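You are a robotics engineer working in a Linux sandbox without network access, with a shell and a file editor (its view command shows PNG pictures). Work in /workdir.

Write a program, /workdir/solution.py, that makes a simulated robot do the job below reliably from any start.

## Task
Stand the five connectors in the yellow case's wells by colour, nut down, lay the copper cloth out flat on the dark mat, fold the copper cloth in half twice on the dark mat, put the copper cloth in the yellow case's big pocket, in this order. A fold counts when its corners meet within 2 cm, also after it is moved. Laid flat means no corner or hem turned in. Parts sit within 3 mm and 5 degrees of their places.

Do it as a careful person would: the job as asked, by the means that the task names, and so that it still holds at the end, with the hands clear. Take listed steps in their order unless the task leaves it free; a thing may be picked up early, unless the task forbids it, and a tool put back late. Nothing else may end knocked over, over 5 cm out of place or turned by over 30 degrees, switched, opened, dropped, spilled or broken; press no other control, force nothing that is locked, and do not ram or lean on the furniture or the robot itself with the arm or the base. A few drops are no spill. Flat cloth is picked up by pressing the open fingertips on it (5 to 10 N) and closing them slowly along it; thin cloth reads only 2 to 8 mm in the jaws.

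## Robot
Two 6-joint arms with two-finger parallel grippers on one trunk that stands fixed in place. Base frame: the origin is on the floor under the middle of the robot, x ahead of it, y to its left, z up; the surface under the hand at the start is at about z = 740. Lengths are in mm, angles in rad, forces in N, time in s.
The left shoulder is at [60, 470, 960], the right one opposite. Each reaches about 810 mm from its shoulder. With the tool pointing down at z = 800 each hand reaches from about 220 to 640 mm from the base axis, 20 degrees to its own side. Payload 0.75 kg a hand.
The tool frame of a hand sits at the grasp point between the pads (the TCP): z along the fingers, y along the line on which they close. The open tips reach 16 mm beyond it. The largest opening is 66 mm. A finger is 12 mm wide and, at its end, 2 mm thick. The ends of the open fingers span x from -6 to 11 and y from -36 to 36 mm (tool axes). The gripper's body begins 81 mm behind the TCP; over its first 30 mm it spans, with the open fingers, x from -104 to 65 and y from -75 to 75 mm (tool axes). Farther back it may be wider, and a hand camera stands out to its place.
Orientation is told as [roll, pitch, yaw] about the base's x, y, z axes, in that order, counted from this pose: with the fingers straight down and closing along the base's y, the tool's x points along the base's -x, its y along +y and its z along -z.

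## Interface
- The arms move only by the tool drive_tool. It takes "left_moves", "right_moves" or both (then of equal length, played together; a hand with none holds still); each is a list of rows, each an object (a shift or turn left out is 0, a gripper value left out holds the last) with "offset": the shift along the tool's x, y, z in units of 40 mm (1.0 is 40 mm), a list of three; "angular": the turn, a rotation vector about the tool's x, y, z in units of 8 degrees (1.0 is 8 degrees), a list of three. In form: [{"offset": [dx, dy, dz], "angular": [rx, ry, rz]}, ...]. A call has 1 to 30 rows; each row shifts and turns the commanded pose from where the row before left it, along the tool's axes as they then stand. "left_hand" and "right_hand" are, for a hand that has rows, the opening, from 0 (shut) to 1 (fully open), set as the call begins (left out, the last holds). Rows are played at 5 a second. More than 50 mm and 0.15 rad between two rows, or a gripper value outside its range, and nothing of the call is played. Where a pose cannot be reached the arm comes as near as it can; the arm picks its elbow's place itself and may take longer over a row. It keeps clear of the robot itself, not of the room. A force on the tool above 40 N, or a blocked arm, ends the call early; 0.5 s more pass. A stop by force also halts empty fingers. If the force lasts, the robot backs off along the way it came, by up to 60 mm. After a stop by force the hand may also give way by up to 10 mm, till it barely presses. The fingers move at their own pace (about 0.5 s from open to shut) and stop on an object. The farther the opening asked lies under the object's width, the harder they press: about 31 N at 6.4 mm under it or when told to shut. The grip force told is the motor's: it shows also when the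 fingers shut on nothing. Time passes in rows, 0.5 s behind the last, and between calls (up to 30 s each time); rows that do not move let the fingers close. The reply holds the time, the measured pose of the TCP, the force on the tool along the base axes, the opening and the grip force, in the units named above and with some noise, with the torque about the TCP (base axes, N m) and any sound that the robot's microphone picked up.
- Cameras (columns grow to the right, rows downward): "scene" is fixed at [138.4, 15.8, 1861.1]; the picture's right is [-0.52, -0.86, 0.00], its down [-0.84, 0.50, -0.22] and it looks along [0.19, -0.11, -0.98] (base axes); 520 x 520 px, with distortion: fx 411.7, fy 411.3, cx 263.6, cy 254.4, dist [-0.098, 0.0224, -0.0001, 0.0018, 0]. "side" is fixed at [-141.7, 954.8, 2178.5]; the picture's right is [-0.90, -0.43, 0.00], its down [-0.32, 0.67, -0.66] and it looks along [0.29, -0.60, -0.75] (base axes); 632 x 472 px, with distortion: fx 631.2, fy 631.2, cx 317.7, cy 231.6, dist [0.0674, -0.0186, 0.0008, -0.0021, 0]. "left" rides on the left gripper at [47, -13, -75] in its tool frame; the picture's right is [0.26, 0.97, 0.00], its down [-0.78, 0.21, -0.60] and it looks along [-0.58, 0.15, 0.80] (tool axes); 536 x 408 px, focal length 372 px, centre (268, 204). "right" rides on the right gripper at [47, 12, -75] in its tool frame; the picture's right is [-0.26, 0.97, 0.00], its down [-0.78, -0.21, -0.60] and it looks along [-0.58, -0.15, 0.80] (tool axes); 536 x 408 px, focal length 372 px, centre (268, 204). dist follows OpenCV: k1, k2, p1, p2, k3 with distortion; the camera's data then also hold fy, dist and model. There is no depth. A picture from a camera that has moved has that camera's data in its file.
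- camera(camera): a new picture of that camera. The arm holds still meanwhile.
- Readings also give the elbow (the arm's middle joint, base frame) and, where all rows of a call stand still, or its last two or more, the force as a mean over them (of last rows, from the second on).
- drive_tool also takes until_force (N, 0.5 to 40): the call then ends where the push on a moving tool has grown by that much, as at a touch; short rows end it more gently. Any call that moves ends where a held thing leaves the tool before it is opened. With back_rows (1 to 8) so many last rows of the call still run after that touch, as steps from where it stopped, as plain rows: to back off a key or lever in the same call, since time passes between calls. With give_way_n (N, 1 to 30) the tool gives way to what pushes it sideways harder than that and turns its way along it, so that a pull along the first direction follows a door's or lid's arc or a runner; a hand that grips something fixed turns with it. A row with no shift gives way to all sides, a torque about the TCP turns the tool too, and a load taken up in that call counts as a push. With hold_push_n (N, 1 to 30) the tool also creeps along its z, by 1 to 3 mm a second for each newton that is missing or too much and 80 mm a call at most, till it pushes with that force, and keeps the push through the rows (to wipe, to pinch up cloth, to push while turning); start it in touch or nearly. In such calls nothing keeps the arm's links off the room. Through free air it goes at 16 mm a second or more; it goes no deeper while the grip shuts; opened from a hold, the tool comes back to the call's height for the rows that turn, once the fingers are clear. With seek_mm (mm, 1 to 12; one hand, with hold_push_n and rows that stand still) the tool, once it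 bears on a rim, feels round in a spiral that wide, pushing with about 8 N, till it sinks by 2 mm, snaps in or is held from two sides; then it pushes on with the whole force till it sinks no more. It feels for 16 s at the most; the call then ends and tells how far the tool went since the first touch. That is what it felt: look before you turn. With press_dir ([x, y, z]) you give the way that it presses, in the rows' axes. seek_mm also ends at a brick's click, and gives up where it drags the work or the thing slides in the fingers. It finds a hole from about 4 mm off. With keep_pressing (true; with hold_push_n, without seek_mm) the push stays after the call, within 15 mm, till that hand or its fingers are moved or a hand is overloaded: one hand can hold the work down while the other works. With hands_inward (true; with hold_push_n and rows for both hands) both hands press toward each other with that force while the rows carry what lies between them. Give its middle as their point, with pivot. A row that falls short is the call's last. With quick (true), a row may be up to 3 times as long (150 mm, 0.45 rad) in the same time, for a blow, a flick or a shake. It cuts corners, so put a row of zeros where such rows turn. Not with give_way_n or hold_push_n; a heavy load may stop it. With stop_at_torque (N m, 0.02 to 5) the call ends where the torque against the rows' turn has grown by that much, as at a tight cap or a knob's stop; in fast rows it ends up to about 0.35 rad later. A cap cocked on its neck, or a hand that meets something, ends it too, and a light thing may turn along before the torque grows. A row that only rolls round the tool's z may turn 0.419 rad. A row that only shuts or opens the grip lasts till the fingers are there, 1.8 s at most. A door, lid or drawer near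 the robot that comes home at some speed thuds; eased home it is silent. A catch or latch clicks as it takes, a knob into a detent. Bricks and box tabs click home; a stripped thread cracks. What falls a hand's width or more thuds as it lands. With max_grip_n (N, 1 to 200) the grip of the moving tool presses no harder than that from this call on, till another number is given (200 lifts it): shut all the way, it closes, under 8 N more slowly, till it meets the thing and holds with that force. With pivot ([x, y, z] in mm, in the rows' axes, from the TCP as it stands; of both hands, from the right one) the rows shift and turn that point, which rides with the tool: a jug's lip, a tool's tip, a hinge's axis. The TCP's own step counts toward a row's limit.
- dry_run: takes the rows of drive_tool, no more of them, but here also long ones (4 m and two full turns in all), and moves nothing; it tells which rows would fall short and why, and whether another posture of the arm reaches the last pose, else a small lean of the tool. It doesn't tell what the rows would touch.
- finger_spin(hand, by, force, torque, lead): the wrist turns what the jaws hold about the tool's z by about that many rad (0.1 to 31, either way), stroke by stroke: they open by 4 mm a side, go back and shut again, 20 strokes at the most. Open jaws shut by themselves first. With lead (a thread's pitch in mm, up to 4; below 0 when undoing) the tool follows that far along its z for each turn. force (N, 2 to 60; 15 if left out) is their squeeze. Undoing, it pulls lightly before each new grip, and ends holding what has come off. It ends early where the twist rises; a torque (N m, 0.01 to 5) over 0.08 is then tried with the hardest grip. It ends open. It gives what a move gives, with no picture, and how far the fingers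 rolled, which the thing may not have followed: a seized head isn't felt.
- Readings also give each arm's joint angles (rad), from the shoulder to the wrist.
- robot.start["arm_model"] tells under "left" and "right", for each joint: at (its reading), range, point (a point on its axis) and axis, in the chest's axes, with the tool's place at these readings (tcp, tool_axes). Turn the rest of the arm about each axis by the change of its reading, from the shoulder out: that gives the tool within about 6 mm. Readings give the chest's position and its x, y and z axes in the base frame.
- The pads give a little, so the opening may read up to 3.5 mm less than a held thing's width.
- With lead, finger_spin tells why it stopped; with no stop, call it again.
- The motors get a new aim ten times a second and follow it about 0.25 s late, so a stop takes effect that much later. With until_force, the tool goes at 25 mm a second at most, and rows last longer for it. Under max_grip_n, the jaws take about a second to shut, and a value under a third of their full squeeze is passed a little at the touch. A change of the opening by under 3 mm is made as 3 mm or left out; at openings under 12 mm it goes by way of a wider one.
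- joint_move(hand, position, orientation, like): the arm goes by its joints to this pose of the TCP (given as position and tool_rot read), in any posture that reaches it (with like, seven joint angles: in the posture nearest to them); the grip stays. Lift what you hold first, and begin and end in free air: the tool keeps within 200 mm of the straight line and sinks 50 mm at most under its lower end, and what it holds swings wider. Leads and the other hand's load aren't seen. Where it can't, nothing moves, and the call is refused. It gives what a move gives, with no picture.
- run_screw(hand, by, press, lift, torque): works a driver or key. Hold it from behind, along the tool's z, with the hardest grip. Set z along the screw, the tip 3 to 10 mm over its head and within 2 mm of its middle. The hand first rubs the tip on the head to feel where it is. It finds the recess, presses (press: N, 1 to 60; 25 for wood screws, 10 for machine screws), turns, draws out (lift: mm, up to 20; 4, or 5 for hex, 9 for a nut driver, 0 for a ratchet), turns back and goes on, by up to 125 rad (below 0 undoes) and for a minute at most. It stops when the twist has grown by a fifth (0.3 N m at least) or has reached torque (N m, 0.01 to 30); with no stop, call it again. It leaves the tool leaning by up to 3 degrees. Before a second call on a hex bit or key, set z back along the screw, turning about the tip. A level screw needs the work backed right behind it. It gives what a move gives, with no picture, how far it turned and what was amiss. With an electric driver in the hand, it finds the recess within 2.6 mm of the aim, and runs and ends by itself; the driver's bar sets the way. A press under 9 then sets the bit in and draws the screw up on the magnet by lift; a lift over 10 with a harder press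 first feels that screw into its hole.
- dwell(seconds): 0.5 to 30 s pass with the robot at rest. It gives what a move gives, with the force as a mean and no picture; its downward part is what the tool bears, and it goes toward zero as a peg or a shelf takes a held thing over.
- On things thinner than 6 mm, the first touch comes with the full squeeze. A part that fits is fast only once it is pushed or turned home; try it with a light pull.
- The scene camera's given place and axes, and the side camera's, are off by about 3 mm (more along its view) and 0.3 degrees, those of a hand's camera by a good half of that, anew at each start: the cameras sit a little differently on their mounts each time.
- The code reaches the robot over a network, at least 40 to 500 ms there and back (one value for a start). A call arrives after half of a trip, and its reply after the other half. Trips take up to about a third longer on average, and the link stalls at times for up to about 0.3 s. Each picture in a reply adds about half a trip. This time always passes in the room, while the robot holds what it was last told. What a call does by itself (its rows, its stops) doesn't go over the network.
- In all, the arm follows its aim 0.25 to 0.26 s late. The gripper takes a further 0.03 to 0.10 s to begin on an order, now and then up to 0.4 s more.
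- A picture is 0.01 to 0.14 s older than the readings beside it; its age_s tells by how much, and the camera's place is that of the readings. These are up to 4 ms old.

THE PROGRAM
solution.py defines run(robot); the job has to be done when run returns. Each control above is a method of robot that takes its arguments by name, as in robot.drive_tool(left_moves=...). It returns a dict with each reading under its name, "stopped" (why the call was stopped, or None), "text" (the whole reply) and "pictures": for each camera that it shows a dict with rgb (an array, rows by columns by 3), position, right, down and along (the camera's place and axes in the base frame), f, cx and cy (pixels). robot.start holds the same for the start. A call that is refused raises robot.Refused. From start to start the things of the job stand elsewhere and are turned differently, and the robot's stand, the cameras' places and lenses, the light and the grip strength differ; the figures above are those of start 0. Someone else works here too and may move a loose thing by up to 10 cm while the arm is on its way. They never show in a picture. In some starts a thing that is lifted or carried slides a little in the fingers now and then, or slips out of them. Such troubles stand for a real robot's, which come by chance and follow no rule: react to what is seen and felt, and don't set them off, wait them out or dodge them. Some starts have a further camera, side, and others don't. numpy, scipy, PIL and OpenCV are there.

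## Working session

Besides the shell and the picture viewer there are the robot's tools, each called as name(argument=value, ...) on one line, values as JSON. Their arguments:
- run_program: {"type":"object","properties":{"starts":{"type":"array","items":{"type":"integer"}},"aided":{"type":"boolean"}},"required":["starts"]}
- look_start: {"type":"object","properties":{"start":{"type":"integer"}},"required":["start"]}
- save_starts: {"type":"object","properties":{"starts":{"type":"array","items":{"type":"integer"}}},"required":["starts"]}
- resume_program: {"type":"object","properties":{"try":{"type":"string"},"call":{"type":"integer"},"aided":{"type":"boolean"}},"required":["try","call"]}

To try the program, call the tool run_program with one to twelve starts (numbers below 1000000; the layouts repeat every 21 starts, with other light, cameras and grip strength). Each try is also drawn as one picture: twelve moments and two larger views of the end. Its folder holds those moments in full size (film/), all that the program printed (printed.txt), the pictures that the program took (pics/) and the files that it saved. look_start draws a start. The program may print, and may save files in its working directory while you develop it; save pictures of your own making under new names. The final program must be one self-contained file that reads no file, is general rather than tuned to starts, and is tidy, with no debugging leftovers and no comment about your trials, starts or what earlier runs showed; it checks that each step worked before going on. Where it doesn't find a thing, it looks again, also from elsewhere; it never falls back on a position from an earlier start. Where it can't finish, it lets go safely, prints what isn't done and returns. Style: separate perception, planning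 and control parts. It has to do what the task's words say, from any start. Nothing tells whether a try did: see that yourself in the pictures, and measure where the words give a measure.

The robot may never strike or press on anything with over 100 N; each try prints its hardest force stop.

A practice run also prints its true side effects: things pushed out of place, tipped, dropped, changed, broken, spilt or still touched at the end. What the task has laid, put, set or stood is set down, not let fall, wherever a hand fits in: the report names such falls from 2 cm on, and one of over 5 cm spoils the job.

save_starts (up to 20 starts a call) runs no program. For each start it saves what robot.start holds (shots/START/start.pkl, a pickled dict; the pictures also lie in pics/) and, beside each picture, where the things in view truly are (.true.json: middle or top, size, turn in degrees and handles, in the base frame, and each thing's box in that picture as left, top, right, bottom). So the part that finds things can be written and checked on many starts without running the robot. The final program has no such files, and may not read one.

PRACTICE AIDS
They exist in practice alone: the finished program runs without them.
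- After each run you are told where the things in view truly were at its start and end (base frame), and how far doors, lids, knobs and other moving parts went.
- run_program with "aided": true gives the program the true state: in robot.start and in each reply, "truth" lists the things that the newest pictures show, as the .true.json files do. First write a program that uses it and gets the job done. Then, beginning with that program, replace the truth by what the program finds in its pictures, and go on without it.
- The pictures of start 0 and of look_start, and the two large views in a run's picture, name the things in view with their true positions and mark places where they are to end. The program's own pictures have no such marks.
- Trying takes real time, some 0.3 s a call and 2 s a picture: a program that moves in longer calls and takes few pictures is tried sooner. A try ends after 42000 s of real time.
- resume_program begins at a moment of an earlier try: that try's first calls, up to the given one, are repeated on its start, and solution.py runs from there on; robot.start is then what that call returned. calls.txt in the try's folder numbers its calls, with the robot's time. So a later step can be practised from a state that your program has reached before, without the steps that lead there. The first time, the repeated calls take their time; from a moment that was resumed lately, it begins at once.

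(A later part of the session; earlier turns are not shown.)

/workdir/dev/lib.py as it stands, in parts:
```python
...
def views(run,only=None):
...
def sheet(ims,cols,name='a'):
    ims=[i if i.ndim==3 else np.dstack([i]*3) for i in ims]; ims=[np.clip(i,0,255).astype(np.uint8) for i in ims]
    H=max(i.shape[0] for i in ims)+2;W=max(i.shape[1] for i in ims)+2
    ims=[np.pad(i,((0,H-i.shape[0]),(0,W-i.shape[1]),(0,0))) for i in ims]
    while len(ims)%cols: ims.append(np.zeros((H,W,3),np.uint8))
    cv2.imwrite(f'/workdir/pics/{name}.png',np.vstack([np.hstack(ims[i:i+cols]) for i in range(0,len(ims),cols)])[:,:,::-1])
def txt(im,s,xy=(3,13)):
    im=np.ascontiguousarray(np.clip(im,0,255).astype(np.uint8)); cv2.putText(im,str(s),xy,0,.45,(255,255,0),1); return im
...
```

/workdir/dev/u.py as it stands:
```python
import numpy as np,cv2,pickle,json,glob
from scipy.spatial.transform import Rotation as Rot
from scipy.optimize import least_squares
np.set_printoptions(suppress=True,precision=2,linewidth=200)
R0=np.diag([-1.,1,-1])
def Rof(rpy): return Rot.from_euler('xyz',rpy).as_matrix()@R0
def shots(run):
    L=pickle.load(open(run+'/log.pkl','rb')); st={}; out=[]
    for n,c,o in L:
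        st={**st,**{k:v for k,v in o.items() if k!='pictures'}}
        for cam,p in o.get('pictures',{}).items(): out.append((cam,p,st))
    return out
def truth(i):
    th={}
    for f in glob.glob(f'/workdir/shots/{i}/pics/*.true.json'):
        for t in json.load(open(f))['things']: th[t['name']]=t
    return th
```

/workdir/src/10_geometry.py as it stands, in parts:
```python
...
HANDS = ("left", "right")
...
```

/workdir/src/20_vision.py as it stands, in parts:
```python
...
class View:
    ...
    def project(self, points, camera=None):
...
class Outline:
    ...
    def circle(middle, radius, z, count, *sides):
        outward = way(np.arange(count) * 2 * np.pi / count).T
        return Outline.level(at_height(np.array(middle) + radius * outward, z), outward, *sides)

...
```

```bash
cd /workdir/dev; cat harness.py build.py c4.py x3.py e18.py e17.py res.sh t25.py lib.py
```

```text
# ---- development harness
import pickle, base64, zlib, traceback
np.set_printoptions(suppress=True, precision=2, linewidth=200)
import builtins, io
OUT = []
def print(*a):
    f = io.StringIO(); builtins.print(*a, file=f); OUT.append(f.getvalue())
VIEWS = []; NCALL = [0]; CHECK = {}
_call, _look = Rig.call, Rig.look
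def call(self, control, **a):
    r = _call(self, control, **a); NCALL[0] += 1
    if r.get("stopped"): print("  [%d] stopped:" % NCALL[0], r["stopped"])
    odd = [l for l in r.get("text", "").split("\n") if l != "taken" and not any(l.startswith(k) for k in ("clock", "left_", "right_", "chest", "left joints allow", "right joints allow"))]
    if odd: print("  [%d] text:" % NCALL[0], odd)
    snapshot(); return r
def look(self, camera):
    v = _look(self, camera)
    VIEWS.append(dict(call=NCALL[0], camera=camera, frame=v.frame, tool=v.tool, joints=v.joints, tone=v.tone, gap=getattr(v, 'gap', None), truth=self.readings.get("truth"),
                      poses={h: self.pose(h) for h in HANDS}, gaps={h: self.gap(h) for h in HANDS}))
    return v
Rig.call, Rig.look = call, look
JOB = [None]; FROM = [None]
def snapshot():
    j = JOB[0]
    if j is None: return
    r = j.rig
    CHECK[NCALL[0]] = pickle.dumps(dict(job={k: v for k, v in j.__dict__.items() if isinstance(v, (np.ndarray, int, float, str, bool, tuple, type(None)))},
        rig={k: v for k, v in r.__dict__.items() if k not in ("robot", "arms", "aims")}, errors={h: r.arms[h].errors for h in HANDS}))
def cloth_truth(j):
    for t in j.rig.readings.get("truth") or []:
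        if t["name"] == "copper cloth": return t
def tell(j, tag=""):
    t = cloth_truth(j)
    print("[%d] %s" % (NCALL[0], tag), "t=%.0f" % j.rig.readings["clock"], "gaps", j.rig.gap("left"), j.rig.gap("right"),
          t and (np.array(t["own_corners"]).astype(int).tolist(), t["lies_open"], t["top_z"]))
class _Start:
    def __init__(s, r): s.start = r
def run(robot):
    if STATES:
        sts = [(k, pickle.loads(zlib.decompress(base64.b64decode(v)))) for k, v in STATES.items()]
        key, st = min(sts, key=lambda s: abs(s[1]["rig"]["readings"]["clock"] - robot.start["clock"]) + 50 * np.abs(np.subtract(s[1]["rig"]["readings"]["left_joint angles"], robot.start["left_joint angles"])).sum())
        STATE_CALL = key[1]; FROM[0] = key; print("resumed", key, st["rig"]["readings"]["clock"], robot.start["clock"])
        job = Job(_Start(st["rig"]["readings"])); job.rig.robot = robot
        job.__dict__.update(st["job"]); job.rig.__dict__.update(st["rig"]); NCALL[0] = STATE_CALL
        for h in HANDS: job.rig.arms[h].errors = st["errors"][h]
    else:
        job = Job(robot)
    JOB[0] = job
    try:
        experiment(job)
    except Exception:
        builtins.print('EXCEPTION')
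        print("".join(l for l in traceback.format_exc().splitlines(True) if "^^" not in l and "~~" not in l)[-600:])
    finally:
        pickle.dump(dict(views=VIEWS, check=CHECK), open("log.pkl", "wb"))
        open("log.txt", "w").write("".join(OUT))
import sys,glob,pickle,base64,zlib
# build.py a.py,b.py [run call]...
src=''.join(open(f).read() for f in sorted(glob.glob('/workdir/src/*.py')))
if len(sys.argv)>1:
    st={}
    for run,c in zip(sys.argv[2::2],sys.argv[3::2]):
        st[run,int(c)]=base64.b64encode(zlib.compress(pickle.load(open(f'/workdir/runs/{run}/log.pkl','rb'))['check'][int(c)])).decode()
    src+=open('/workdir/dev/harness.py').read()+f'\nSTATES={st!r}\n'+''.join(open(f).read() for f in sys.argv[1].split(','))
compile(src,'solution.py','exec')
open('/workdir/solution.py','w').write(src)

def _fmt(a):
    if isinstance(a,Tip): return 'Tip(%s,%d,f%.0f)'%(a.xy.round().astype(int).tolist(),heading(a.outward)/DEG,a.flaw)
    if isinstance(a,dict): return '{'+' '.join(k[0]+':'+_fmt(v) for k,v in a.items())+'}'
    if isinstance(a,(Shape,list)): return ''
    if isinstance(a,np.ndarray): return str(a.round().astype(int).tolist())
    return '%.2f'%a if isinstance(a,float) else str(a)
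SUM=[]
def _wrap(cls,name,after=None,short=None):
    f=getattr(cls,name)
    def g(self,*a,**k):
        if short: print('[%d] %s'%(NCALL[0],name.upper()),*[_fmt(x) for x in a]); SUM.append(short)
        try: r=f(self,*a,**k)
        except Setback as e:
            if short: print('   SETBACK',e); SUM.append('!')
            raise
        if after: after(self,r,*a,**k)
        return r
    setattr(cls,name,g)
def _shape(self,shape):
    t=cloth_truth(self.job); F=shape.frame(); ends=shape.ends()
    c=np.array(t['own_corners']) if t else np.zeros((4,3))
    print('[%d] SHAPE %.3f/%s'%(NCALL[0],shape.share,t and t['lies_open']),'len %.0f h %.0f'%(norm(ends[0].xy-ends[1].xy),shape.apex(ends)[1]),'true',c.astype(int).tolist())
    if shape.share>.68 or isinstance(self,Folding): print('      frame',F.round().astype(int).tolist(),side_lengths(F).round().astype(int).tolist(),[_fmt(d) for d in shape.dents(6)])
    SUM.append('%d'%(100*t['lies_open']) if t else '?')
    if isinstance(self,Folding) and t:
        D=norm(c[:,None]-c[None]); Dxy=norm(c[:,None,:2]-c[None,:,:2])
        if t['lies_open']>.4: m=lambda D:np.sort(D,1)[:,1].max()
        else: m=lambda D:D.max()
        print('      MEET xy %.0f xyz %.0f'%(m(Dxy),m(D))); SUM.append('(%.0f/%.0f)'%(m(Dxy),m(D)))
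def _pinch(self,r,poses,gap,push):
    print('   pinch %d'%gap,[(h[0],(self.rig.pose(h)-p)[:3].round().astype(int).tolist(),'yaw %.0f lean %.0f'%(p[3]/DEG,norm(p[4:])/DEG),self.rig.gap(h)) for h,p in poses.items()])
def _release(self,r,targets,*a,**k):
    if isinstance(self,Folding): print('   released',_fmt(targets))
_wrap(Handling,'shape',_shape); _wrap(Handling,'pinch',_pinch); _wrap(Handling,'release',_release)
for n,s in (('drag_out','D'),('stretch_diagonal','S'),('lay_by_edge','L'),('brush','B')): _wrap(Spreading,n,short=s)
for n,s in (('fold_once','F1'),('fold_again','F2'),('stow','W')): _wrap(Folding,n,short=s)

VAR={}
def corners_now(self):
    t=cloth_truth(self.job)
    return np.array(t['own_corners'],float) if t else None
def trace(self,tag,hands=HANDS):
    c=None
    for h in hands:
        self.rig.look(h); c2=corners_now(self); c=c if c2 is None else c2
    if c is None: print('   [%d] %s no truth'%(NCALL[0],tag)); return
    out=[]
    for h in hands:
        T=self.rig.tool(h); loc=moved(np.linalg.inv(T),c)-TIP*UP; k=np.argsort(norm(loc))[:2]
        o=self.spots[h].outward; s=np.sign(T[:2,1]@o); g=self.rig.gap(h)
        f=[moved(T,np.array([0,sg*s*g/2,TIP])) for sg in (-1,1)]
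        rel=lambda p:[round((p[:2]-self.spots[h].xy)@o),round((p[:2]-self.spots[h].xy)@left_of(o)),round(p[2]-742,1)]
        out.append('%s g%.1f in %s out %s tip %s'%(h[0],g,rel(f[0]),rel(f[1]),[rel(c[j]) for j in k if norm(loc[j])<70]))
    print('   [%d] %s'%(NCALL[0],tag),' | '.join(out),'C',c.round().astype(int).tolist())
def step(self,hands,gap,shift,roll,push,pivot_gap,count=2):
    rows={}
    for h in hands:
        s=np.sign(self.rig.tool(h)[:2,1]@self.spots[h].outward)
        r=roll.get(h,0.0)*DEG
        piv=frame(np.eye(3),np.array([0,-s*pivot_gap/2,TIP]))
        T=frame(np.eye(3),np.array([0,-s*shift/count,0]))@piv@twist(np.r_[-s*r/count,0,0,0,0,0])@np.linalg.inv(piv)
        rows[h]=[np.r_[rotvec_of(T[:3,:3]),T[:3,3]]]*count+[np.zeros(6)]
    self.rig.drive(rows,gaps=dict.fromkeys(hands,gap),hold_push_n=push)
def experiment(job):
    F=Folding(job); shape=F.shape(); rig=job.rig
    nr,fr,fl,nl=corner_tips(shape.frame())
    for spots,roll in (({'left':fl,'right':fr},{'right':12}),({'left':nl,'right':nr},{'left':12})):
        F.spots=spots
        F.hover(F.pinch_poses(spots,9,3*DEG,0,{}),FULL_GAP)
        for h in HANDS: spots[h]=tip_near(rig.look(h),spots[h],744,30)
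        poses=F.pinch_poses(spots,10,3*DEG,0,{})
        rig.descend({hand: p - np.r_[11 * p[4:], 0, 0, 0, 0] for hand, p in poses.items()}, [36, 22, 10], gaps=dict.fromkeys(poses, 40))
        rig.still(poses,5,hold_push_n=8); trace(F,'down')
        step(F,HANDS,26,7,{},8,40); trace(F,'26')
        step(F,HANDS,18,4,roll,8,22); trace(F,'18')
        step(F,HANDS,0,9,{},8,18); trace(F,'0')
        rig.still(HANDS,2,gaps=dict.fromkeys(HANDS,30)); F.move([F.lift_off(HANDS)],pace=15); trace(F,'open')
def experiment(job):
    try:
        rng=np.random.default_rng(int(1e3*np.abs(job.rig.readings['left_wrist_force']).sum()+1e4*np.abs(job.rig.readings['right_wrist_force']).sum()))
        VAR.update(follow=1.0,taut=10,height=float(rng.choice([8,13])),ybias=float(rng.choice([0,1.5])))
        print(VAR); SUM.append('h%d y%d'%(VAR['height'],VAR['ybias']))
        if not STATES: job.survey()
        print('mat',job.mat,'case',job.case)
        S=Spreading(job); S.MOST_STEPS=6; F=Folding(job)
        try: shape=S.run()
        except Setback as e:
            shape=S.shape()
            if shape.share<.9: raise
        F.fold_once(shape); shape=F.shape(); F.fold_again(shape); shape=F.shape(); F.stow(shape); job.rig.look('right'); F.shape()
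    finally: builtins.print(*SUM)
#!/bin/bash
date; cd /workdir/runs; R=$(ls | tail -1); echo $R; cat $R/log.txt | grep -v "text: \['stopped" | sed 's/, /,/g'; cd ../dev; python3 t25.py $R ${1:-5} ${2:-0} ${3:-9999} $4
from lib import *
# t25.py run|- cols [lo hi] : all pictures of a run in one sheet
run=sys.argv[1] if sys.argv[1]!='-' else sorted(os.listdir('/workdir/runs'))[-1]
lo=int(sys.argv[3]) if len(sys.argv)>3 else 0; hi=int(sys.argv[4]) if len(sys.argv)>4 else 9999
ims=[]
for v in views(run,lambda d:lo<=d['call']<=hi):
    im=np.clip(v.rgb*1.35,0,255).astype(np.uint8).copy()
    if v.camera in HANDS: im=cv2.resize(im[:360,50:490],(330,270),interpolation=cv2.INTER_AREA)
    elif v.camera=='scene':
        pl=Plan((215,-490 if 'w' in sys.argv[5:] else -270),(655,50 if 'w' in sys.argv[5:] else 270),1.63); im=np.clip(ortho(v,pl)*1.5,0,255).astype(np.uint8)
        t=[t for t in v.info['truth'] or [] if 'cloth' in t['name']]
        for k in (t[0]['own_corners'] if t else []): cv2.circle(im,tuple(np.rint(pl.to_cells(v.on_plane(v.project(np.array(k,float)),742))).astype(int)),2,(0,255,0),1)
        im=up(im)
    else:
        c=v.project(np.array([400.,-330 if 'w' in sys.argv[5:] else -10,800])); im=cv2.resize(cv2.getRectSubPix(im,(165,135),tuple(map(float,c))),None,fx=2,fy=2,interpolation=cv2.INTER_CUBIC)
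    ims.append(txt(im,'%s %d'%(v.camera,v.call)))
sheet(ims,int(sys.argv[2]))
import glob,json,pickle,time,sys,os
exec(''.join(open(f).read() for f in sorted(glob.glob('/workdir/src/*.py'))))
from u import truth
np.set_printoptions(suppress=True,precision=2,linewidth=200)
def views(run,only=None):
    run='/workdir/runs/'+run; V=pickle.load(open(run+'/log.pkl','rb'))['views']
    fs=[f for f in sorted(glob.glob(run+'/pics/*.png'),key=lambda f:int(os.path.basename(f).split('_')[0])) if not os.path.basename(f).startswith('000')][-len(V):]
    out=[]
    for f,d in zip(fs,V):
        assert d['camera'] in f,(f,d['camera'])
        if only and not only(d): continue
        p=json.load(open(f[:-4]+'.json')); p['rgb']=cv2.imread(f)[:,:,::-1]; v=View(p,d['tone']); v.frame=d['frame']; v.tool=d['tool']; v.joints=d['joints']; v.gap=d['gap']; v.info=d; v.file=f; v.call=d['call']; v.camera=d['camera']; out.append(v)
    return out
def state(run,call):
    return pickle.loads(pickle.load(open('/workdir/runs/'+run+'/log.pkl','rb'))['check'][call])
def sheet(ims,cols,name='a'):
    ims=[i if i.ndim==3 else np.dstack([i]*3) for i in ims]; ims=[np.clip(i,0,255).astype(np.uint8) for i in ims]
    H=max(i.shape[0] for i in ims)+2;W=max(i.shape[1] for i in ims)+2
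    ims=[np.pad(i,((0,H-i.shape[0]),(0,W-i.shape[1]),(0,0))) for i in ims]
    while len(ims)%cols: ims.append(np.zeros((H,W,3),np.uint8))
    cv2.imwrite(f'/workdir/pics/{name}.png',np.vstack([np.hstack(ims[i:i+cols]) for i in range(0,len(ims),cols)])[:,:,::-1])
def txt(im,s,xy=(3,13)):
    im=np.ascontiguousarray(np.clip(im,0,255).astype(np.uint8)); cv2.putText(im,str(s),xy,0,.45,(255,255,0),1); return im
def ortho(v,plan,z=742):
    return v.sample(v.rgb,v.project(at_height(plan.xy,z)))
def up(im): return np.ascontiguousarray(np.swapaxes(im,0,1)[::-1,::-1])
PAL=np.array([(70,80,100),(150,110,60),(230,200,0),(255,0,0),(255,130,0),(0,60,255),(0,200,0),(255,160,170),(255,255,255),(0,0,0),(90,0,90)],np.uint8)
def crop(im,px,r,s=1):
    o=cv2.getRectSubPix(np.clip(im,0,255).astype(np.uint8),(2*r,2*r),tuple(float(a) for a in px)); return cv2.resize(o,None,fx=s,fy=s,interpolation=cv2.INTER_NEAREST)
def overlay(v,o,r=75,s=3,centre=None):
    px=v.project(o.points); c=np.rint(px.mean(0) if centre is None else centre); im=crop(v.rgb*1.4,c-.5,r,s); ok=o.agreeing(v)
    for p,k in zip(px,ok): cv2.circle(im,tuple(np.rint((p-c+r+.5)*s-.5).astype(int)),1,(0,255,255) if k else (255,0,255),-1)
    return im
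```

```bash
cd /workdir; cat src/30_connectors.py src/70_seating.py; cat dev/e7.py dev/t11.py dev/t12.py
```

```text
# ======================================================================================
# Perception: the connectors
# ======================================================================================

ANY = none_of()
NUT = [(0, 10), (18, 10)]


class Connector:
    """A connector's shape, in a frame with its origin under the nut and z along it.

    body and cap are stacks of circles (height, radius): the coloured part and the metal end.
    """

    # How far a fit may turn and shift it, in its own axes. Lying, its x points up.
    STANDING = np.array([1e-4, 1e-4, 1e-4, 10, 10, 1e-2])
    SEATED = np.array([0.01, 0.01, 1e-4, 0.7, 0.7, 10])
    HELD = np.array([0.008, 0.015, 1e-4, 1.0, 1.0, 3])
    LYING = np.array([0.3, 0.06, 1e-4, 1.0, 10, 10])

    def __init__(self, name, body, cap, grip_height, side_height):
        self.name, self.label = name, COLOUR[name]
        self.body, self.cap = np.array(body, float), cap
        self.grip_height, self.side_height = grip_height, side_height
        self.length = max(height for height, _ in body + cap)
        self.radius = self.body[:, 1].max()

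    @staticmethod
    def upright(where):
        return where[2, 2] > 0.9

    def middle(self, where):
        return moved(where, self.side_height * UP)

    @staticmethod
    def silhouette(view, where, circles, count):
        """Points round a stack as the camera sees it, their ways outward and along, and its hull."""
        ring = way(np.arange(40) * np.pi / 20).T
        points = np.vstack([at_height(ring * radius, height) for height, radius in circles])
        pixels = view.project(moved(where, points)).astype(np.float32)
        hull = cv2.convexHull(pixels, returnPoints=False)[:, 0]
        closed = np.r_[hull, hull[0]]
        steps = np.diff(pixels[closed], axis=0)
        run = np.r_[0, np.cumsum(norm(steps))]
        stations = (np.arange(count) + 0.5) / count * run[-1]
        rim = np.stack([np.interp(stations, run, points[closed, k]) for k in range(3)], 1)
        normals = -left_of(unit(steps[np.searchsorted(run, stations) - 1]))
        to_own = view.frame[:3, :2].T @ where[:3, :3]
        return rim, normals @ to_own, left_of(normals) @ to_own, pixels[hull]

    def outline(self, view, where):
        """The edges that show in this view, in the connector's own frame."""
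        if self.label == WHITE:
            stacks = [(self.body, 60, any_of(WHITE, SLATE), ANY)]
        else:
            stacks = [(self.body, 60, any_of(self.label), none_of(self.label))]
        stacks += [(self.cap, 40, none_of(self.label), ANY)] if self.cap else []
        stacks += [] if self.upright(where) else [(NUT, 40, none_of(self.label), none_of(self.label))]
        stacks.sort(key=lambda stack: norm(moved(where, np.mean(stack[0], 0)[0] * UP) - view.eye))
        parts, nearer = [], []
        for circles, count, inside, outside in stacks:
            *edges, hull = self.silhouette(view, where, circles, count)
            pixels = view.project(moved(where, edges[0]))
            free = [all(cv2.pointPolygonTest(other, tuple(p), True) < -2 for other in nearer) for p in pixels]
            parts.append(Outline(*edges, inside, outside)[np.array(free)])
            nearer.append(hull)
        return sum(parts[1:], parts[0])

    def fit(self, view, where, spread, reaches=(5, 3)):
        """Fits the connector's frame to the picture. Gives it and the share of edges that agree."""
        pivot = frame(np.eye(3), self.side_height * UP)
        outline = self.outline(view, where)

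        def place(x):
            return where @ pivot @ twist(x) @ np.linalg.inv(pivot)

        fit = fit_outline(view, lambda x: (outline.moved(place(x)), view.frame), np.zeros(6),
                          spread, reaches)
        if not fit or not self.filled(view, place(fit[0])):
            return where, 0.0
        where = place(fit[0])
        return where, self.outline(view, where).moved(where).agreeing(view).mean()

    def filled(self, view, where):
        """Whether the inside of its body's picture shows its colour."""
        rim = self.silhouette(view, where, self.body, 24)[0]
        inner = rim.mean(0) + np.linspace(0.2, 0.85, 5)[:, None, None] * (rim - rim.mean(0))
        pixels = view.project(moved(where, inner))
        own = view.shows(pixels, any_of(self.label)).mean()
        fitting = view.shows(pixels, any_of(self.label, WHITE, SLATE, DARK)).mean()
        return own > (0.15 if self.cap else 0.35) and fitting > 0.75

    def held(self, view, expected):
        """Its frame in the tool's, from the frame in which it was last seen there."""
        before = view.tool @ expected
        slides = np.arange(-12, 6.1, 0.5)[:, None] * UP
        best, best_share = before, 0.0
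        for tilt in np.arange(-15, 16, 3) * DEG:
            pivot = frame(np.eye(3), (self.grip_height - 8) * UP)
            where = before @ pivot @ twist(np.r_[0, tilt, 0, 0, 0, 0]) @ np.linalg.inv(pivot)
            shares = self.outline(view, where).moved(where).shares(view, slides, 0.6)
            shares = shares - 0.004 * norm(slides) - 0.5 * abs(tilt)
            if shares.max() > best_share:
                best, best_share = frame(np.eye(3), slides[shares.argmax()]) @ where, shares.max()
        where, share = self.fit(view, best, self.HELD)
        return np.linalg.inv(view.tool) @ where, share

    def patches(self, view):
        """Pixels in the middle of patches of this colour and about this width."""
        closing = np.ones((7, 7) if self.label == WHITE else (3, 3))
        mask = cv2.morphologyEx((view.labels == self.label).astype(np.uint8), cv2.MORPH_CLOSE, closing)
        depth = cv2.distanceTransform(np.pad(mask, 1), cv2.DIST_L2, 5)[1:-1, 1:-1]
        rows, columns = np.nonzero((depth == ndimage.maximum_filter(depth, 15)) & (depth > 1.3))
        pixels = np.c_[columns, rows]
        places = view.on_plane(pixels, CASE_RIM_Z)
        widths = depth[rows, columns] * ((places - view.eye) @ view.frame[:3, 2]) / view.focal[0]
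        least = 0.55 if self.label == WHITE else 0.12
        fitting = (widths > least * self.radius) & (widths < 1.8 * self.radius) & BENCH.holds(places)
        kept = []
        for k in sorted(np.flatnonzero(fitting), key=lambda k: -widths[k]):
            if all(norm(places[k] - places[other]) > 15 for other in kept):
                kept.append(k)
        return pixels[kept[:6]]

    def guesses(self, view, pixel, mat, case):
        """Frames in which it could stand or lie behind that pixel, each with its search's reach."""
        height = self.body[:, 0].mean() if self.label == GREEN else self.side_height
        for level in (TABLE_Z, RING_Z):
            for above in (height, self.radius):
                xy = view.on_plane(pixel, level + above)[:2]
                floor = support_z(xy, mat, case)
                if abs(floor - level) > 10 or norm(unplaced(case, xy) - (-110, 0)) > 420:
                    continue
                if above == height:
                    yield frame(np.eye(3), at_height(xy, floor)), 21
                    continue
                for angle in np.arange(0, 360, 12) * DEG:
                    axis = at_height(way(angle), 0.0)
                    axes = np.c_[UP, np.cross(axis, UP), axis]
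                    yield frame(axes, at_height(xy, floor + above) - self.side_height * axis), 6 if self.cap else 12

    def find(self, view, mat, case):
        """Its frame, standing or lying about, and the share of its edges that show; or None."""
        found = []
        for pixel in self.patches(view):
            tried = {True: [], False: []}
            for where, reach in self.guesses(view, pixel, mat, case):
                shift, share = self.outline(view, where).moved(where).best_shift(view, reach, 1.5)
                tried[self.upright(where)].append((share, frame(np.eye(3), shift) @ where))
            for upright, guesses in tried.items():
                for share, where in sorted(guesses, key=lambda guess: -guess[0])[:3]:
                    if share > 0.35:
                        found.append(self.fit(view, where, self.STANDING if upright else self.LYING))
        best = max(found, key=lambda fit: fit[1], default=(None, 0))
        return best if best[1] > 0.55 else None

    def in_well(self, view, well):
        """Its frame if it stands on the floor of the well at that place, else None."""
        where, share = self.fit(view, frame(np.eye(3), at_height(well, WELL_FLOOR_Z)), self.SEATED, (6, 4, 3))
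        print("   well", self.name, where[:3, 3] - at_height(well, WELL_FLOOR_Z), "%.2f" % share)
        return where if share > 0.5 and abs(where[2, 3] - WELL_FLOOR_Z) < 4 else None


SLEEVE, PLUG_END = [(27.2, 10), (46, 10), (47, 9)], [(47, 8), (56.5, 8)]
CONNECTORS = {c.name: c for c in (
    Connector("white", [(30, 16), (56.6, 16)], [], 50, 44),
    Connector("blue", SLEEVE, PLUG_END, 48, 37),
    Connector("orange", SLEEVE, PLUG_END, 48, 37),
    Connector("red", SLEEVE, PLUG_END, 48, 37),
    Connector("green", [(18.7, 8.5), (40, 8.4), (76, 6), (79, 5.2), (80, 4)], [], 48, 35))}


class Seating:
    """Stands the connectors in their wells with the right hand."""

    HAND = "right"
    CLEAR_Z = 842.0
    # Places to look from: offset in the case's frame, yaw (degrees).
    LOOKOUTS = [((-215, 50), 0), ((-200, -130), 0), ((-110, -190), -20), ((-170, -30), -60),
                ((-170, -30), 60), ((-230, 110), 50), ((-210, -220), -40), ((-20, -170), 20),
                ((-90, 20), 0), ((-150, 170), 20)]

    def __init__(self, job):
        self.job, self.rig, self.arm = job, job.rig, job.rig.arms[self.HAND]
        self.standing = {}
        self.seated = set()

    def well(self, connector):
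        return placed(self.job.case, WELLS[connector.name])

    def posts(self, but):
        """What stands in the fingers' way, as rows of [x, y, top, radius]."""
        wall = placed(self.job.case, CASE_OUTLINE.points[CASE_OUTLINE.rim])
        posts = [[*point, 0.0] for point in wall]
        for name, other in CONNECTORS.items():
            if other is not but and name in self.seated:
                posts.append([*self.well(other), WELL_FLOOR_Z + other.length, other.radius])
            elif other is not but and name in self.standing:
                posts.append([*self.standing[name][0], TABLE_Z + other.length, other.radius])
        return np.array(posts)

    def go_over(self, goal, **options):
        """Goes to a pose above everything on the table, rising first."""
        now = self.rig.pose(self.HAND)
        if self.rig.glide({self.HAND: [raised(now, max(0, min(goal[2], 900) - now[2])), goal]}, rest=1, **options):
            raise Setback("the hand was stopped on its way")

    def seat_seen(self, view, connector):
        """Whether the picture shows the connector standing on the floor of its well."""
        aim = frame(np.eye(3), at_height(self.well(connector), WELL_FLOOR_Z))
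        where, share = connector.fit(view, aim, connector.SEATED, (6, 4, 3))
        print("   seat", connector.name, where[:3, 3] - aim[:3, 3], where[:2, 2] / DEG, share, connector.filled(view, where))
        return share > 0.5 and norm(where[:3, 3] - aim[:3, 3]) < 6 and connector.filled(view, where) > 0.8

    def look_round(self):
        """Looks from one place after another till all loose connectors are found."""
        self.standing = {}
        for offset, yaw in self.LOOKOUTS:
            goal = self.arm.reaching(placed(self.job.case, offset), 980, yaw * DEG)
            if goal is None:
                continue
            self.go_over(goal, pace=45, gaps={self.HAND: FULL_GAP})
            view = self.rig.look(self.HAND)
            for name in set(CONNECTORS) - self.seated:
                found = CONNECTORS[name].find_standing(view, self.job.case)
                if found and found[1] > self.standing.get(name, (None, 0))[1]:
                    self.standing[name] = found
            if len(self.standing) + len(self.seated) == len(CONNECTORS):
                break
        print("standing", self.standing)

    def spot(self, connector):
        """Looks again at a standing connector and gives its place."""
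        found = connector.find_standing(self.rig.look(self.HAND), self.job.case)
        if not found:
            raise Setback(f"the {connector.name} connector is not where it was")
        self.standing[connector.name] = found
        return found[0]

    def pick_up(self, connector):
        """Grips the standing connector. Gives its frame in the tool's."""
        rig, hand, gap = self.rig, self.HAND, 2 * connector.radius + 18
        xy, z = self.standing[connector.name][0], TABLE_Z + connector.grip_height
        for _ in range(4):
            grip = roomy_pose(self.arm, xy, z, gap, self.posts(connector), self.arm.bearing(xy))
            if grip is None:
                raise Setback(f"the {connector.name} connector is out of reach")
            self.go_over(raised(grip, self.CLEAR_Z + TIP + 10 - z), pace=40, gaps={hand: FULL_GAP})
            xy = self.spot(connector)
            if norm(xy - grip[:2]) < 6:
                break
        over_top = connector.length + TIP + 12 - connector.grip_height
        grip[:2] = xy
        rig.glide({hand: [raised(grip, over_top + 10)]}, pace=12, gaps={hand: gap}, heed=0.5)
        rig.descend({hand: grip}, [over_top])
        xy = self.spot(connector)
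        if norm(xy - grip[:2]) > 6:
            raise Setback(f"the {connector.name} connector has been moved")
        grip[:2] = xy
        rig.descend({hand: grip}, np.linspace(over_top, 0, 5)[1:])
        print("  grip", connector.name, "yaw %.0f room %.0f" % (grip[3] / DEG, finger_room(grip, gap, self.posts(connector))), (rig.pose(hand) - grip)[:3])
        rig.still([hand], 4, gaps={hand: 0})
        tool = rig.tool(hand)
        held = frame(np.linalg.inv(tool[:3, :3]) @ turn(grip[3] * UP), moved(np.linalg.inv(tool), at_height(xy, TABLE_Z)))
        held[1, 3] = 0
        del self.standing[connector.name]
        return self.held_frame(connector, rig.look(hand), held)

    def held_frame(self, connector, view, expected):
        """Where the connector now sits in the tool's frame."""
        if self.rig.gap(self.HAND) < connector.radius:
            raise Setback(f"the {connector.name} connector is not in the fingers")
        where, share = connector.fit(view, view.tool @ expected, connector.HELD, (25, 12, 6, 3))
        held = np.linalg.inv(view.tool) @ where
        print("   held", held[:3, 3], held[:2, 2] / DEG, "was", expected[:3, 3], "share %.2f" % share, "gap", self.rig.gap(self.HAND))
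        return held if share > 0.35 else expected

    def over_well(self, connector, held, yaw):
        """The hand's pose that has the nut upright at the mouth of the well."""
        mouth = frame(turn(yaw * UP), at_height(self.well(connector), RING_Z))
        return pose_of(mouth @ np.linalg.inv(held), yaw)

    def depth(self, held):
        return RING_Z - (self.rig.tool(self.HAND) @ held)[2, 3]

    def aim_at_well(self, connector, held):
        """Looks at the well and the connector. Gives its frame in the tool's, or None if the case is gone."""
        view = self.rig.look(self.HAND)
        held = self.held_frame(connector, view, held)
        case = case_near(view, self.job.case)
        if case is None:
            return None
        print("   case", placed(case, WELLS[connector.name]) - self.well(connector), (case[2] - self.job.case[2]) / DEG)
        self.job.case = case
        return held

    def put_in(self, connector, held):
        """Carries the connector to its well and lowers it to the floor."""
        rig, hand, gap = self.rig, self.HAND, 2 * connector.radius + 12
        for attempt in range(6):
            z = WELL_FLOOR_Z + connector.grip_height
            room = roomy_pose(self.arm, self.well(connector), z, gap, self.posts(connector), rig.pose(hand)[3])
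            if room is None:
                raise Setback("the wells are out of reach")
            self.go_over(raised(self.over_well(connector, held, room[3]), self.CLEAR_Z - RING_Z), pace=25)
            for heights in ([], [34, 26, 19], [13, 8, 3]):
                rig.descend({hand: self.over_well(connector, held, room[3])}, heights)
                seen = self.aim_at_well(connector, held)
                if seen is None:
                    break
                held = seen
            if seen is None:
                self.go_over(raised(rig.pose(hand), 60))
                self.job.find_landmarks()
                continue
            mouth = self.over_well(connector, held, room[3])
            print("  mouth", (rig.pose(hand) - mouth)[:3], (rig.pose(hand) - mouth)[3:] / DEG)
            rig.descend({hand: mouth}, [-3])
            print("  in", (rig.pose(hand) - mouth)[:3], rig.force(hand))
            if self.press_home(held):
                rig.still([hand], 3, gaps={hand: gap})
                return
        raise Setback(f"the {connector.name} connector does not go into its well")

    def press_home(self, held):
        """Pushes down lightly till the nut sinks no more. Gives whether it is on the well's floor."""
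        depth, stalls = self.depth(held), 0
        for _ in range(8):
            self.rig.still([self.HAND], 5, hold_push_n=5)
            before, depth = depth, self.depth(held)
            print("   push depth %.1f" % depth, self.rig.force(self.HAND))
            stalls = stalls + 1 if depth - before < 1 else 0
            if stalls >= (1 if depth > 19 else 2):
                break
        return depth > 17

    def seat(self, connector):
        self.put_in(connector, self.pick_up(connector))
        now = self.rig.pose(self.HAND)
        self.rig.glide({self.HAND: [raised(now, 25), raised(now, self.CLEAR_Z + TIP + 10 - now[2])]}, pace=12, rest=1)
        if self.seat_seen(self.rig.look(self.HAND), connector):
            self.seated.add(connector.name)
        else:
            raise Setback(f"the {connector.name} connector does not stand in its well")

    def run(self):
        """Gives the names of the connectors that could not be seated."""
        self.look_round()
        for _ in range(12):
            waiting = [c for name, c in CONNECTORS.items() if name in self.standing]
            if not waiting:
                break
            try:
                self.seat(waiting[0])
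            except Setback as setback:
                print("SETBACK", setback)
                self.look_round()
        return sorted(set(CONNECTORS) - self.seated)
def experiment(job):
    job.survey()
    left=Seating(job).run(); builtins.print('left',left,'setbacks',sum('SETBACK' in l for l in OUT))
    job.park('right')
from lib import *
FULL={'white':'white finned load','blue':'blue attenuator','orange':'orange attenuator','red':'red attenuator','green':'green stub aerial'}
t0=time.time();n=0
for run,lo,hi in eval(sys.argv[1]):
    st=state(run,38); t=truth(int(run.split('start')[1])%21); case=st['job']['case']; mat=st['job']['mat']; off=case[:2]-t['yellow case']['centre'][:2]
    for v in views(run,lambda d:(d['camera']=='right' and lo<=d['call']<=hi and d['gap']>25)):
        o=[]; T={x['name']:x for x in v.info['truth']}
        for k,c in CONNECTORS.items():
            th=T.get(FULL[k]); r=c.find(v,mat,case); n+=1
            if th: p=np.r_[th['centre'][:2]+off,th['centre'][2]]
            if r: o.append('%s%s %s %.2f'%(k,'' if c.upright(r[0]) else '(L%d)'%(heading(r[0][:,2])/DEG),np.round(moved(r[0],c.length/2*UP)-p,0).astype(int) if th else 'GHOST',r[1]))
            elif th and not v.shows(v.project(p)[None],any_of(DARK,UNSEEN))[0] and abs(th['foot_top_z'][0]-750)>1: o.append('%s MISS'%k)
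        if o: print(run[4:],v.call,' | '.join(o))
print((time.time()-t0)/n)
from lib import *
import re
for run in sys.argv[1:]:
    V=views(run,lambda d:d['camera']=='right' and d['call']>39); held=None; out=[]
    for v in V:
        if v.gap>32 or v.gap<5: 
            if out: print(run[4:],k,' '.join(out)); out=[]
            held=None; prev=v; continue
        if held is None:
            st=state(run,v.call); k='white' if v.gap>25 else None
            px=v.project(moved(v.tool,np.array([[9,0,z] for z in (8,10,12,14.)]))); k=k or {RED:'red',ORANGE:'orange',BLUE:'blue',GREEN:'green'}.get(int(np.median(v.pick(v.labels,px,0))))
            if not k: continue
            C=CONNECTORS[k]; r=C.find(prev,st['job']['mat'],st['job']['case'])
            if not r: continue
            held=np.linalg.inv(v.tool)@frame(turn(v.info['poses']['right'][3]*UP),r[0][:3,3]); held[1,3]=0; out.append('%s>'%np.round(held[:3,3],1))
        held,s=C.held(v,held); out.append('(%.1f %.1f %.1f|%.0f %.0f|%.2f)'%(*held[:3,3],*held[:2,2]/DEG,s)); out=out[:6]
```

View /workdir/start0/pics/000_scene.png

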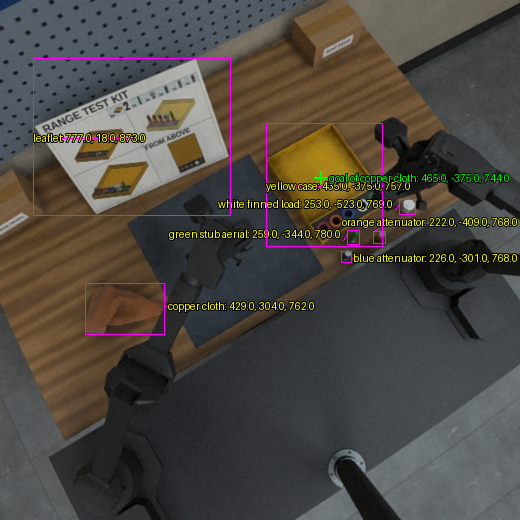

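```bash
cd /workdir/runs; ls | tail -22 | tr '\n' ' '; echo; cat 040*/log.txt | sed 's/, /,/g' | cut -c1-260; grep -n "max_grip_n" ../dev/e*.py ../dev/x*.py ../dev/c*.py | cut -c1-170; grep -E "away|F1|F2|MEET" 037_start11/log.txt 037_start4/log.txt 037_start1/log.txt | sed 's/, /,/g' | cut -c1-250
```

```text
036_start3 036_start4 036_start5 036_start6 036_start7 036_start8 036_start9 037_start0 037_start1 037_start10 037_start11 037_start12 037_start2 037_start4 037_start5 037_start6 037_start7 037_start8 037_start9 038_start11 039_start11 040_start11 
resumed ('037_start11',92) 218.6 219.0
[93] SHAPE 0.998/0.96 len 461 h 222 true [[606,154,744],[289,136,743],[274,-166,748],[595,-167,744]]
      frame [[277,-166],[599,-173],[613,158],[293,147]] [323,330,320,314] ['Tip([299,139],125,f10)','Tip([606,151],46,f9)','Tip([289,-65],178,f8)','Tip([292,6],-179,f7)']
      MEET xy 321 xyz 321
   [102] down l g39.6 in [-28,-8,np.float64(7.5)] out [12,-8,np.float64(5.6)] tip [[2,5,np.float64(1.0)]] | r g39.6 in [-29,6,np.float64(2.3)] out [11,6,np.float64(0.3)] tip [[-3,0,np.float64(2.0)]] C [[606,154,743],[289,136,743],[274,-166,748],[595,-167,744]]
   [105] 26 l g26.9 in [-20,-9,np.float64(6.8)] out [7,-9,np.float64(5.5)] tip [[4,5,np.float64(2.0)]] | r g25.4 in [-23,8,np.float64(1.7)] out [3,8,np.float64(0.4)] tip [[-2,2,np.float64(2.0)]] C [[607,155,744],[289,136,743],[274,-166,747],[597,-167,744]]
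   [108] 18 l g15.4 in [-17,-10,np.float64(6.9)] out [-2,-10,np.float64(6.2)] tip [[0,4,np.float64(3.0)]] | r g17.8 in [-22,9,np.float64(2.1)] out [-4,8,np.float64(4.9)] tip [[-8,1,np.float64(6.0)]] C [[605,152,745],[289,137,743],[274,-165,744],[592,-163,748]]
   [111] 0 l g2.4 in [-17,-11,np.float64(7.0)] out [-15,-11,np.float64(6.9)] tip [[-14,-3,np.float64(13.0)]] | r g1.4 in [-19,9,np.float64(2.3)] out [-18,9,np.float64(2.6)] tip [[-21,2,np.float64(5.0)]] C [[600,137,755],[291,140,743],[274,-164,744],[584,-153,7
   [115] open l g30.0 in [-47,-6,np.float64(14.4)] out [-17,-7,np.float64(12.8)] tip [[-19,4,np.float64(23.0)]] | r g30.5 in [-43,6,np.float64(8.3)] out [-13,5,np.float64(13.2)] tip [[-21,-1,np.float64(9.0)]] C [[592,138,765],[291,140,743],[274,-165,744],[582,
   [124] down l g40.8 in [-33,1,np.float64(3.7)] out [8,1,np.float64(1.3)] tip [[3,0,np.float64(1.0)]] | r g40.8 in [-30,-1,np.float64(1.9)] out [11,-1,np.float64(-0.2)] tip [[2,-2,np.float64(2.0)]] C [[606,151,751],[291,140,743],[274,-165,744],[588,-147,751]]
   [127] 26 l g26.2 in [-30,2,np.float64(3.3)] out [-4,2,np.float64(1.8)] tip [[-4,0,np.float64(1.0)]] | r g25.4 in [-23,-1,np.float64(1.3)] out [2,-1,np.float64(0.3)] tip [[1,-4,np.float64(4.0)]] C [[607,151,751],[295,135,743],[274,-163,746],[588,-147,751]]
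   [130] 18 l g16.8 in [-27,4,np.float64(3.0)] out [-11,4,np.float64(5.6)] tip [[-10,0,np.float64(4.0)]] | r g16.3 in [-22,-1,np.float64(0.8)] out [-6,-1,np.float64(0.2)] tip [[-7,0,np.float64(14.0)]] C [[607,151,751],[300,131,746],[282,-161,756],[588,-147,751
   [133] 0 l g1.9 in [-27,4,np.float64(3.2)] out [-25,4,np.float64(3.5)] tip [[-24,0,np.float64(2.0)]] | r g1.7 in [-22,-2,np.float64(0.8)] out [-20,-2,np.float64(0.7)] tip [[-21,4,np.float64(13.0)]] C [[601,144,749],[309,121,744],[295,-154,755],[578,-158,751]
   [137] open l g30.0 in [-38,3,np.float64(16.3)] out [-8,3,np.float64(21.8)] tip [[-15,0,np.float64(1.0)]] | r g29.8 in [-35,0,np.float64(19.2)] out [-6,0,np.float64(18.4)] tip [[-4,3,np.float64(8.0)]] C [[601,144,749],[303,127,743],[282,-165,750],[578,-158,7
../dev/e2.py:10:    rig.still([hand],8,gaps={hand:0},hold_push_n=push,max_grip_n=25)
../dev/e3.py:10:    rig.still([hand],8,gaps={hand:0},hold_push_n=push,max_grip_n=25)
../dev/e4.py:20:        rig.still([hand],8,gaps={hand:0},hold_push_n=push,max_grip_n=25)
../dev/e9.py:7:    rig.glide({h:[raised(G[h],55)] for h in HANDS},gaps={h:gap for h in HANDS},pace=40,max_grip_n=grip)
../dev/c2.py:31:    rig.glide({h:[(rig.pose(h)+raised(G[h],200))/2,raised(G[h],60)] for h in H},gaps={h:gap for h in H},pace=45,max_grip_n=grip)
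../dev/c2.py:60:    rig.glide({h:[(rig.pose(h)+raised(G[h],200))/2 if norm(rig.pose(h)[:2]-G[h][:2])>100 else raised(G[h],70),raised(G[h],55)] for h in H},gaps={h:gap for
../dev/common.py:20:        rig.still([hand],8,gaps={hand:0},hold_push_n=push,max_grip_n=25)
037_start11/log.txt:   [121] away l tips [301,187,802] gap 12.7 loc [[-15,-7,57],[-11,-12,64]] | r tips [278,-205,799] gap 12.5 loc [[-15,-5,65],[-20,-7,65]] C [[291,156,752],[291,159,743],[284,-167,744],[282,-162,746]]
037_start11/log.txt:      MEET xy 5 xyz 9
037_start11/log.txt:   [153] away l tips [449,-113,781] gap 13.2 loc [] | r tips [262,-137,795] gap 12.7 loc [[-5,-10,36],[-18,-37,24]] C [[256,-157,752],[263,-127,759],[282,-158,743],[228,-122,744]]
037_start11/log.txt:      MEET xy 65 xyz 65
037_start11/log.txt:      MEET xy 232 xyz 232
037_start4/log.txt:   [185] away l tips [279,171,809] gap 12.5 loc [[-10,-1,64],[-12,-2,65]] | r tips [293,-215,804] gap 13.2 loc [[-8,-5,58],[-17,-15,62]] C [[278,136,752],[280,137,753],[300,-184,755],[301,-170,757]]
037_start4/log.txt:      MEET xy 14 xyz 14
037_start4/log.txt:   [217] away l tips [434,-120,791] gap 13.5 loc [] | r tips [266,-145,806] gap 12.5 loc [[-22,-24,31],[-35,-24,32]] C [[273,-154,763],[284,-160,759],[276,-151,745],[286,-161,749]]
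037_start4/log.txt:      MEET xy 15 xyz 20
037_start4/log.txt:      MEET xy 24 xyz 30
037_start1/log.txt:   [175] away l tips [271,160,808] gap 12.6 loc [[4,-3,65],[9,4,66]] | r tips [266,-200,806] gap 12.8 loc [[-3,7,58],[-1,1,68]] C [[279,135,748],[287,134,748],[272,-183,750],[279,-178,743]]
037_start1/log.txt:      MEET xy 9 xyz 11
037_start1/log.txt:   [207] away l tips [414,-141,795] gap 13.4 loc [] | r tips [265,-156,806] gap 12.8 loc [[-20,-35,48],[-43,-32,42]] C [[297,-83,749],[313,-184,757],[264,-162,743],[284,-176,743]]
037_start1/log.txt:      MEET xy 187 xyz 187
037_start1/log.txt:      MEET xy 197 xyz 201
```

```bash
cd /workdir/dev; cat e9.py | cut -c1-220; cat > t27.py <<'E'
from lib import *
# t27.py cols run:lo:hi ... : hand pictures, plain and with local contrast
ims=[]
for a in sys.argv[2:]:
    run,lo,hi=a.split(':')
    for v in views(run,lambda d:int(lo)<=d['call']<=int(hi) and d['camera'] in HANDS):
        im=np.clip(v.rgb*1.6,0,255); g=np.log(cv2.GaussianBlur(v.rgb.sum(2),(0,0),1.5)+10); hp=128+900*(g-cv2.GaussianBlur(g,(0,0),9))
        t=[t for t in v.info['truth'] or [] if 'cloth' in t['name']]; im=np.ascontiguousarray(im.astype(np.uint8))
        for k in (t[0]['own_corners'] if t else []): cv2.circle(im,tuple(np.rint(v.project(np.array(k,float))).astype(int)),4,(0,255,0),1)
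        ims+=[txt(im[:330,60:480],'%s %s %d'%(run,v.camera,v.call)),hp[:330,60:480]]
sheet(ims,int(sys.argv[1]))
E
python3 t27.py 4 037_start4:184:185 037_start1:174:175 037_start11:120:121
```

```text
def trial(job,spots,gap,e,push,grip,tilts):
    """spots: hand->(edge point, outward)"""
    rig=job.rig; G={}
    for h,(p,n) in spots.items():
        g=pinch_pose(job,h,p-e*n,heading(n)); t=frame_of(g)[:3,2]*TIP+g[:3]
        G[h]=by_tips(pose(t,t[2],g[3],g[4:]-n*tilts[h]*DEG))
    rig.glide({h:[raised(G[h],55)] for h in HANDS},gaps={h:gap for h in HANDS},pace=40,max_grip_n=grip)
    rig.descend(G,[25,9])
    rig.still(HANDS,5,hold_push_n=push); t=rig.readings['clock']
    info={h:'e %.1f dz %.1f tilt %.1f'%((spots[h][0]-tips(job,h)[:2])@spots[h][1],rig.pose(h)[2]-G[h][2],-rig.pose(h)[4:]@spots[h][1]/DEG) for h in HANDS}
    rig.still(HANDS,6,gaps={h:0 for h in HANDS},hold_push_n=push)
    print('[%d]'%NCALL[0],'gap %d push %d grip %d'%(gap,push,grip),'t %.1f'%(rig.readings['clock']-t),[(info[h],rig.gap(h),rig.readings[h+'_grip_force']) for h in HANDS])
    for h in HANDS: rig.look(h)
    rig.glide({h:[raised(G[h],6)+np.r_[spots[h][1]*e*.6,0,0,0,0]] for h in HANDS},pace=10)
    rig.still(HANDS,2,gaps={h:gap for h in HANDS}); rig.glide({h:[raised(G[h],55)] for h in HANDS})
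    for h in HANDS: rig.look(h)
def experiment(job):
    rig=job.rig; v=show(job,'start'); C=corners(job); M=mask_of(v)
    def side(h,x):
        p=TABLE.xy[M]; p=p[np.abs(p[:,0]-x)<1]; s=1 if h=='left' else -1
        return p[(s*p[:,1]).argmax()],np.array([0.,s])
    S={'left':(C[0],unit([1,1])),'right':(C[1],unit([1,-1]))}
    rig.glide({h:[pose(S[h][0]-(30,0),950,rig.arms[h].bearing(S[h][0]))] for h in HANDS},pace=45)
    trial(job,S,46,17,10,25,{'left':0,'right':2})
    trial(job,{h:side(h,455) for h in HANDS},40,14,10,25,{'left':2,'right':0})
    trial(job,{h:side(h,385) for h in HANDS},56,21,14,25,{'left':0,'right':2})
    show(job,'end')
```

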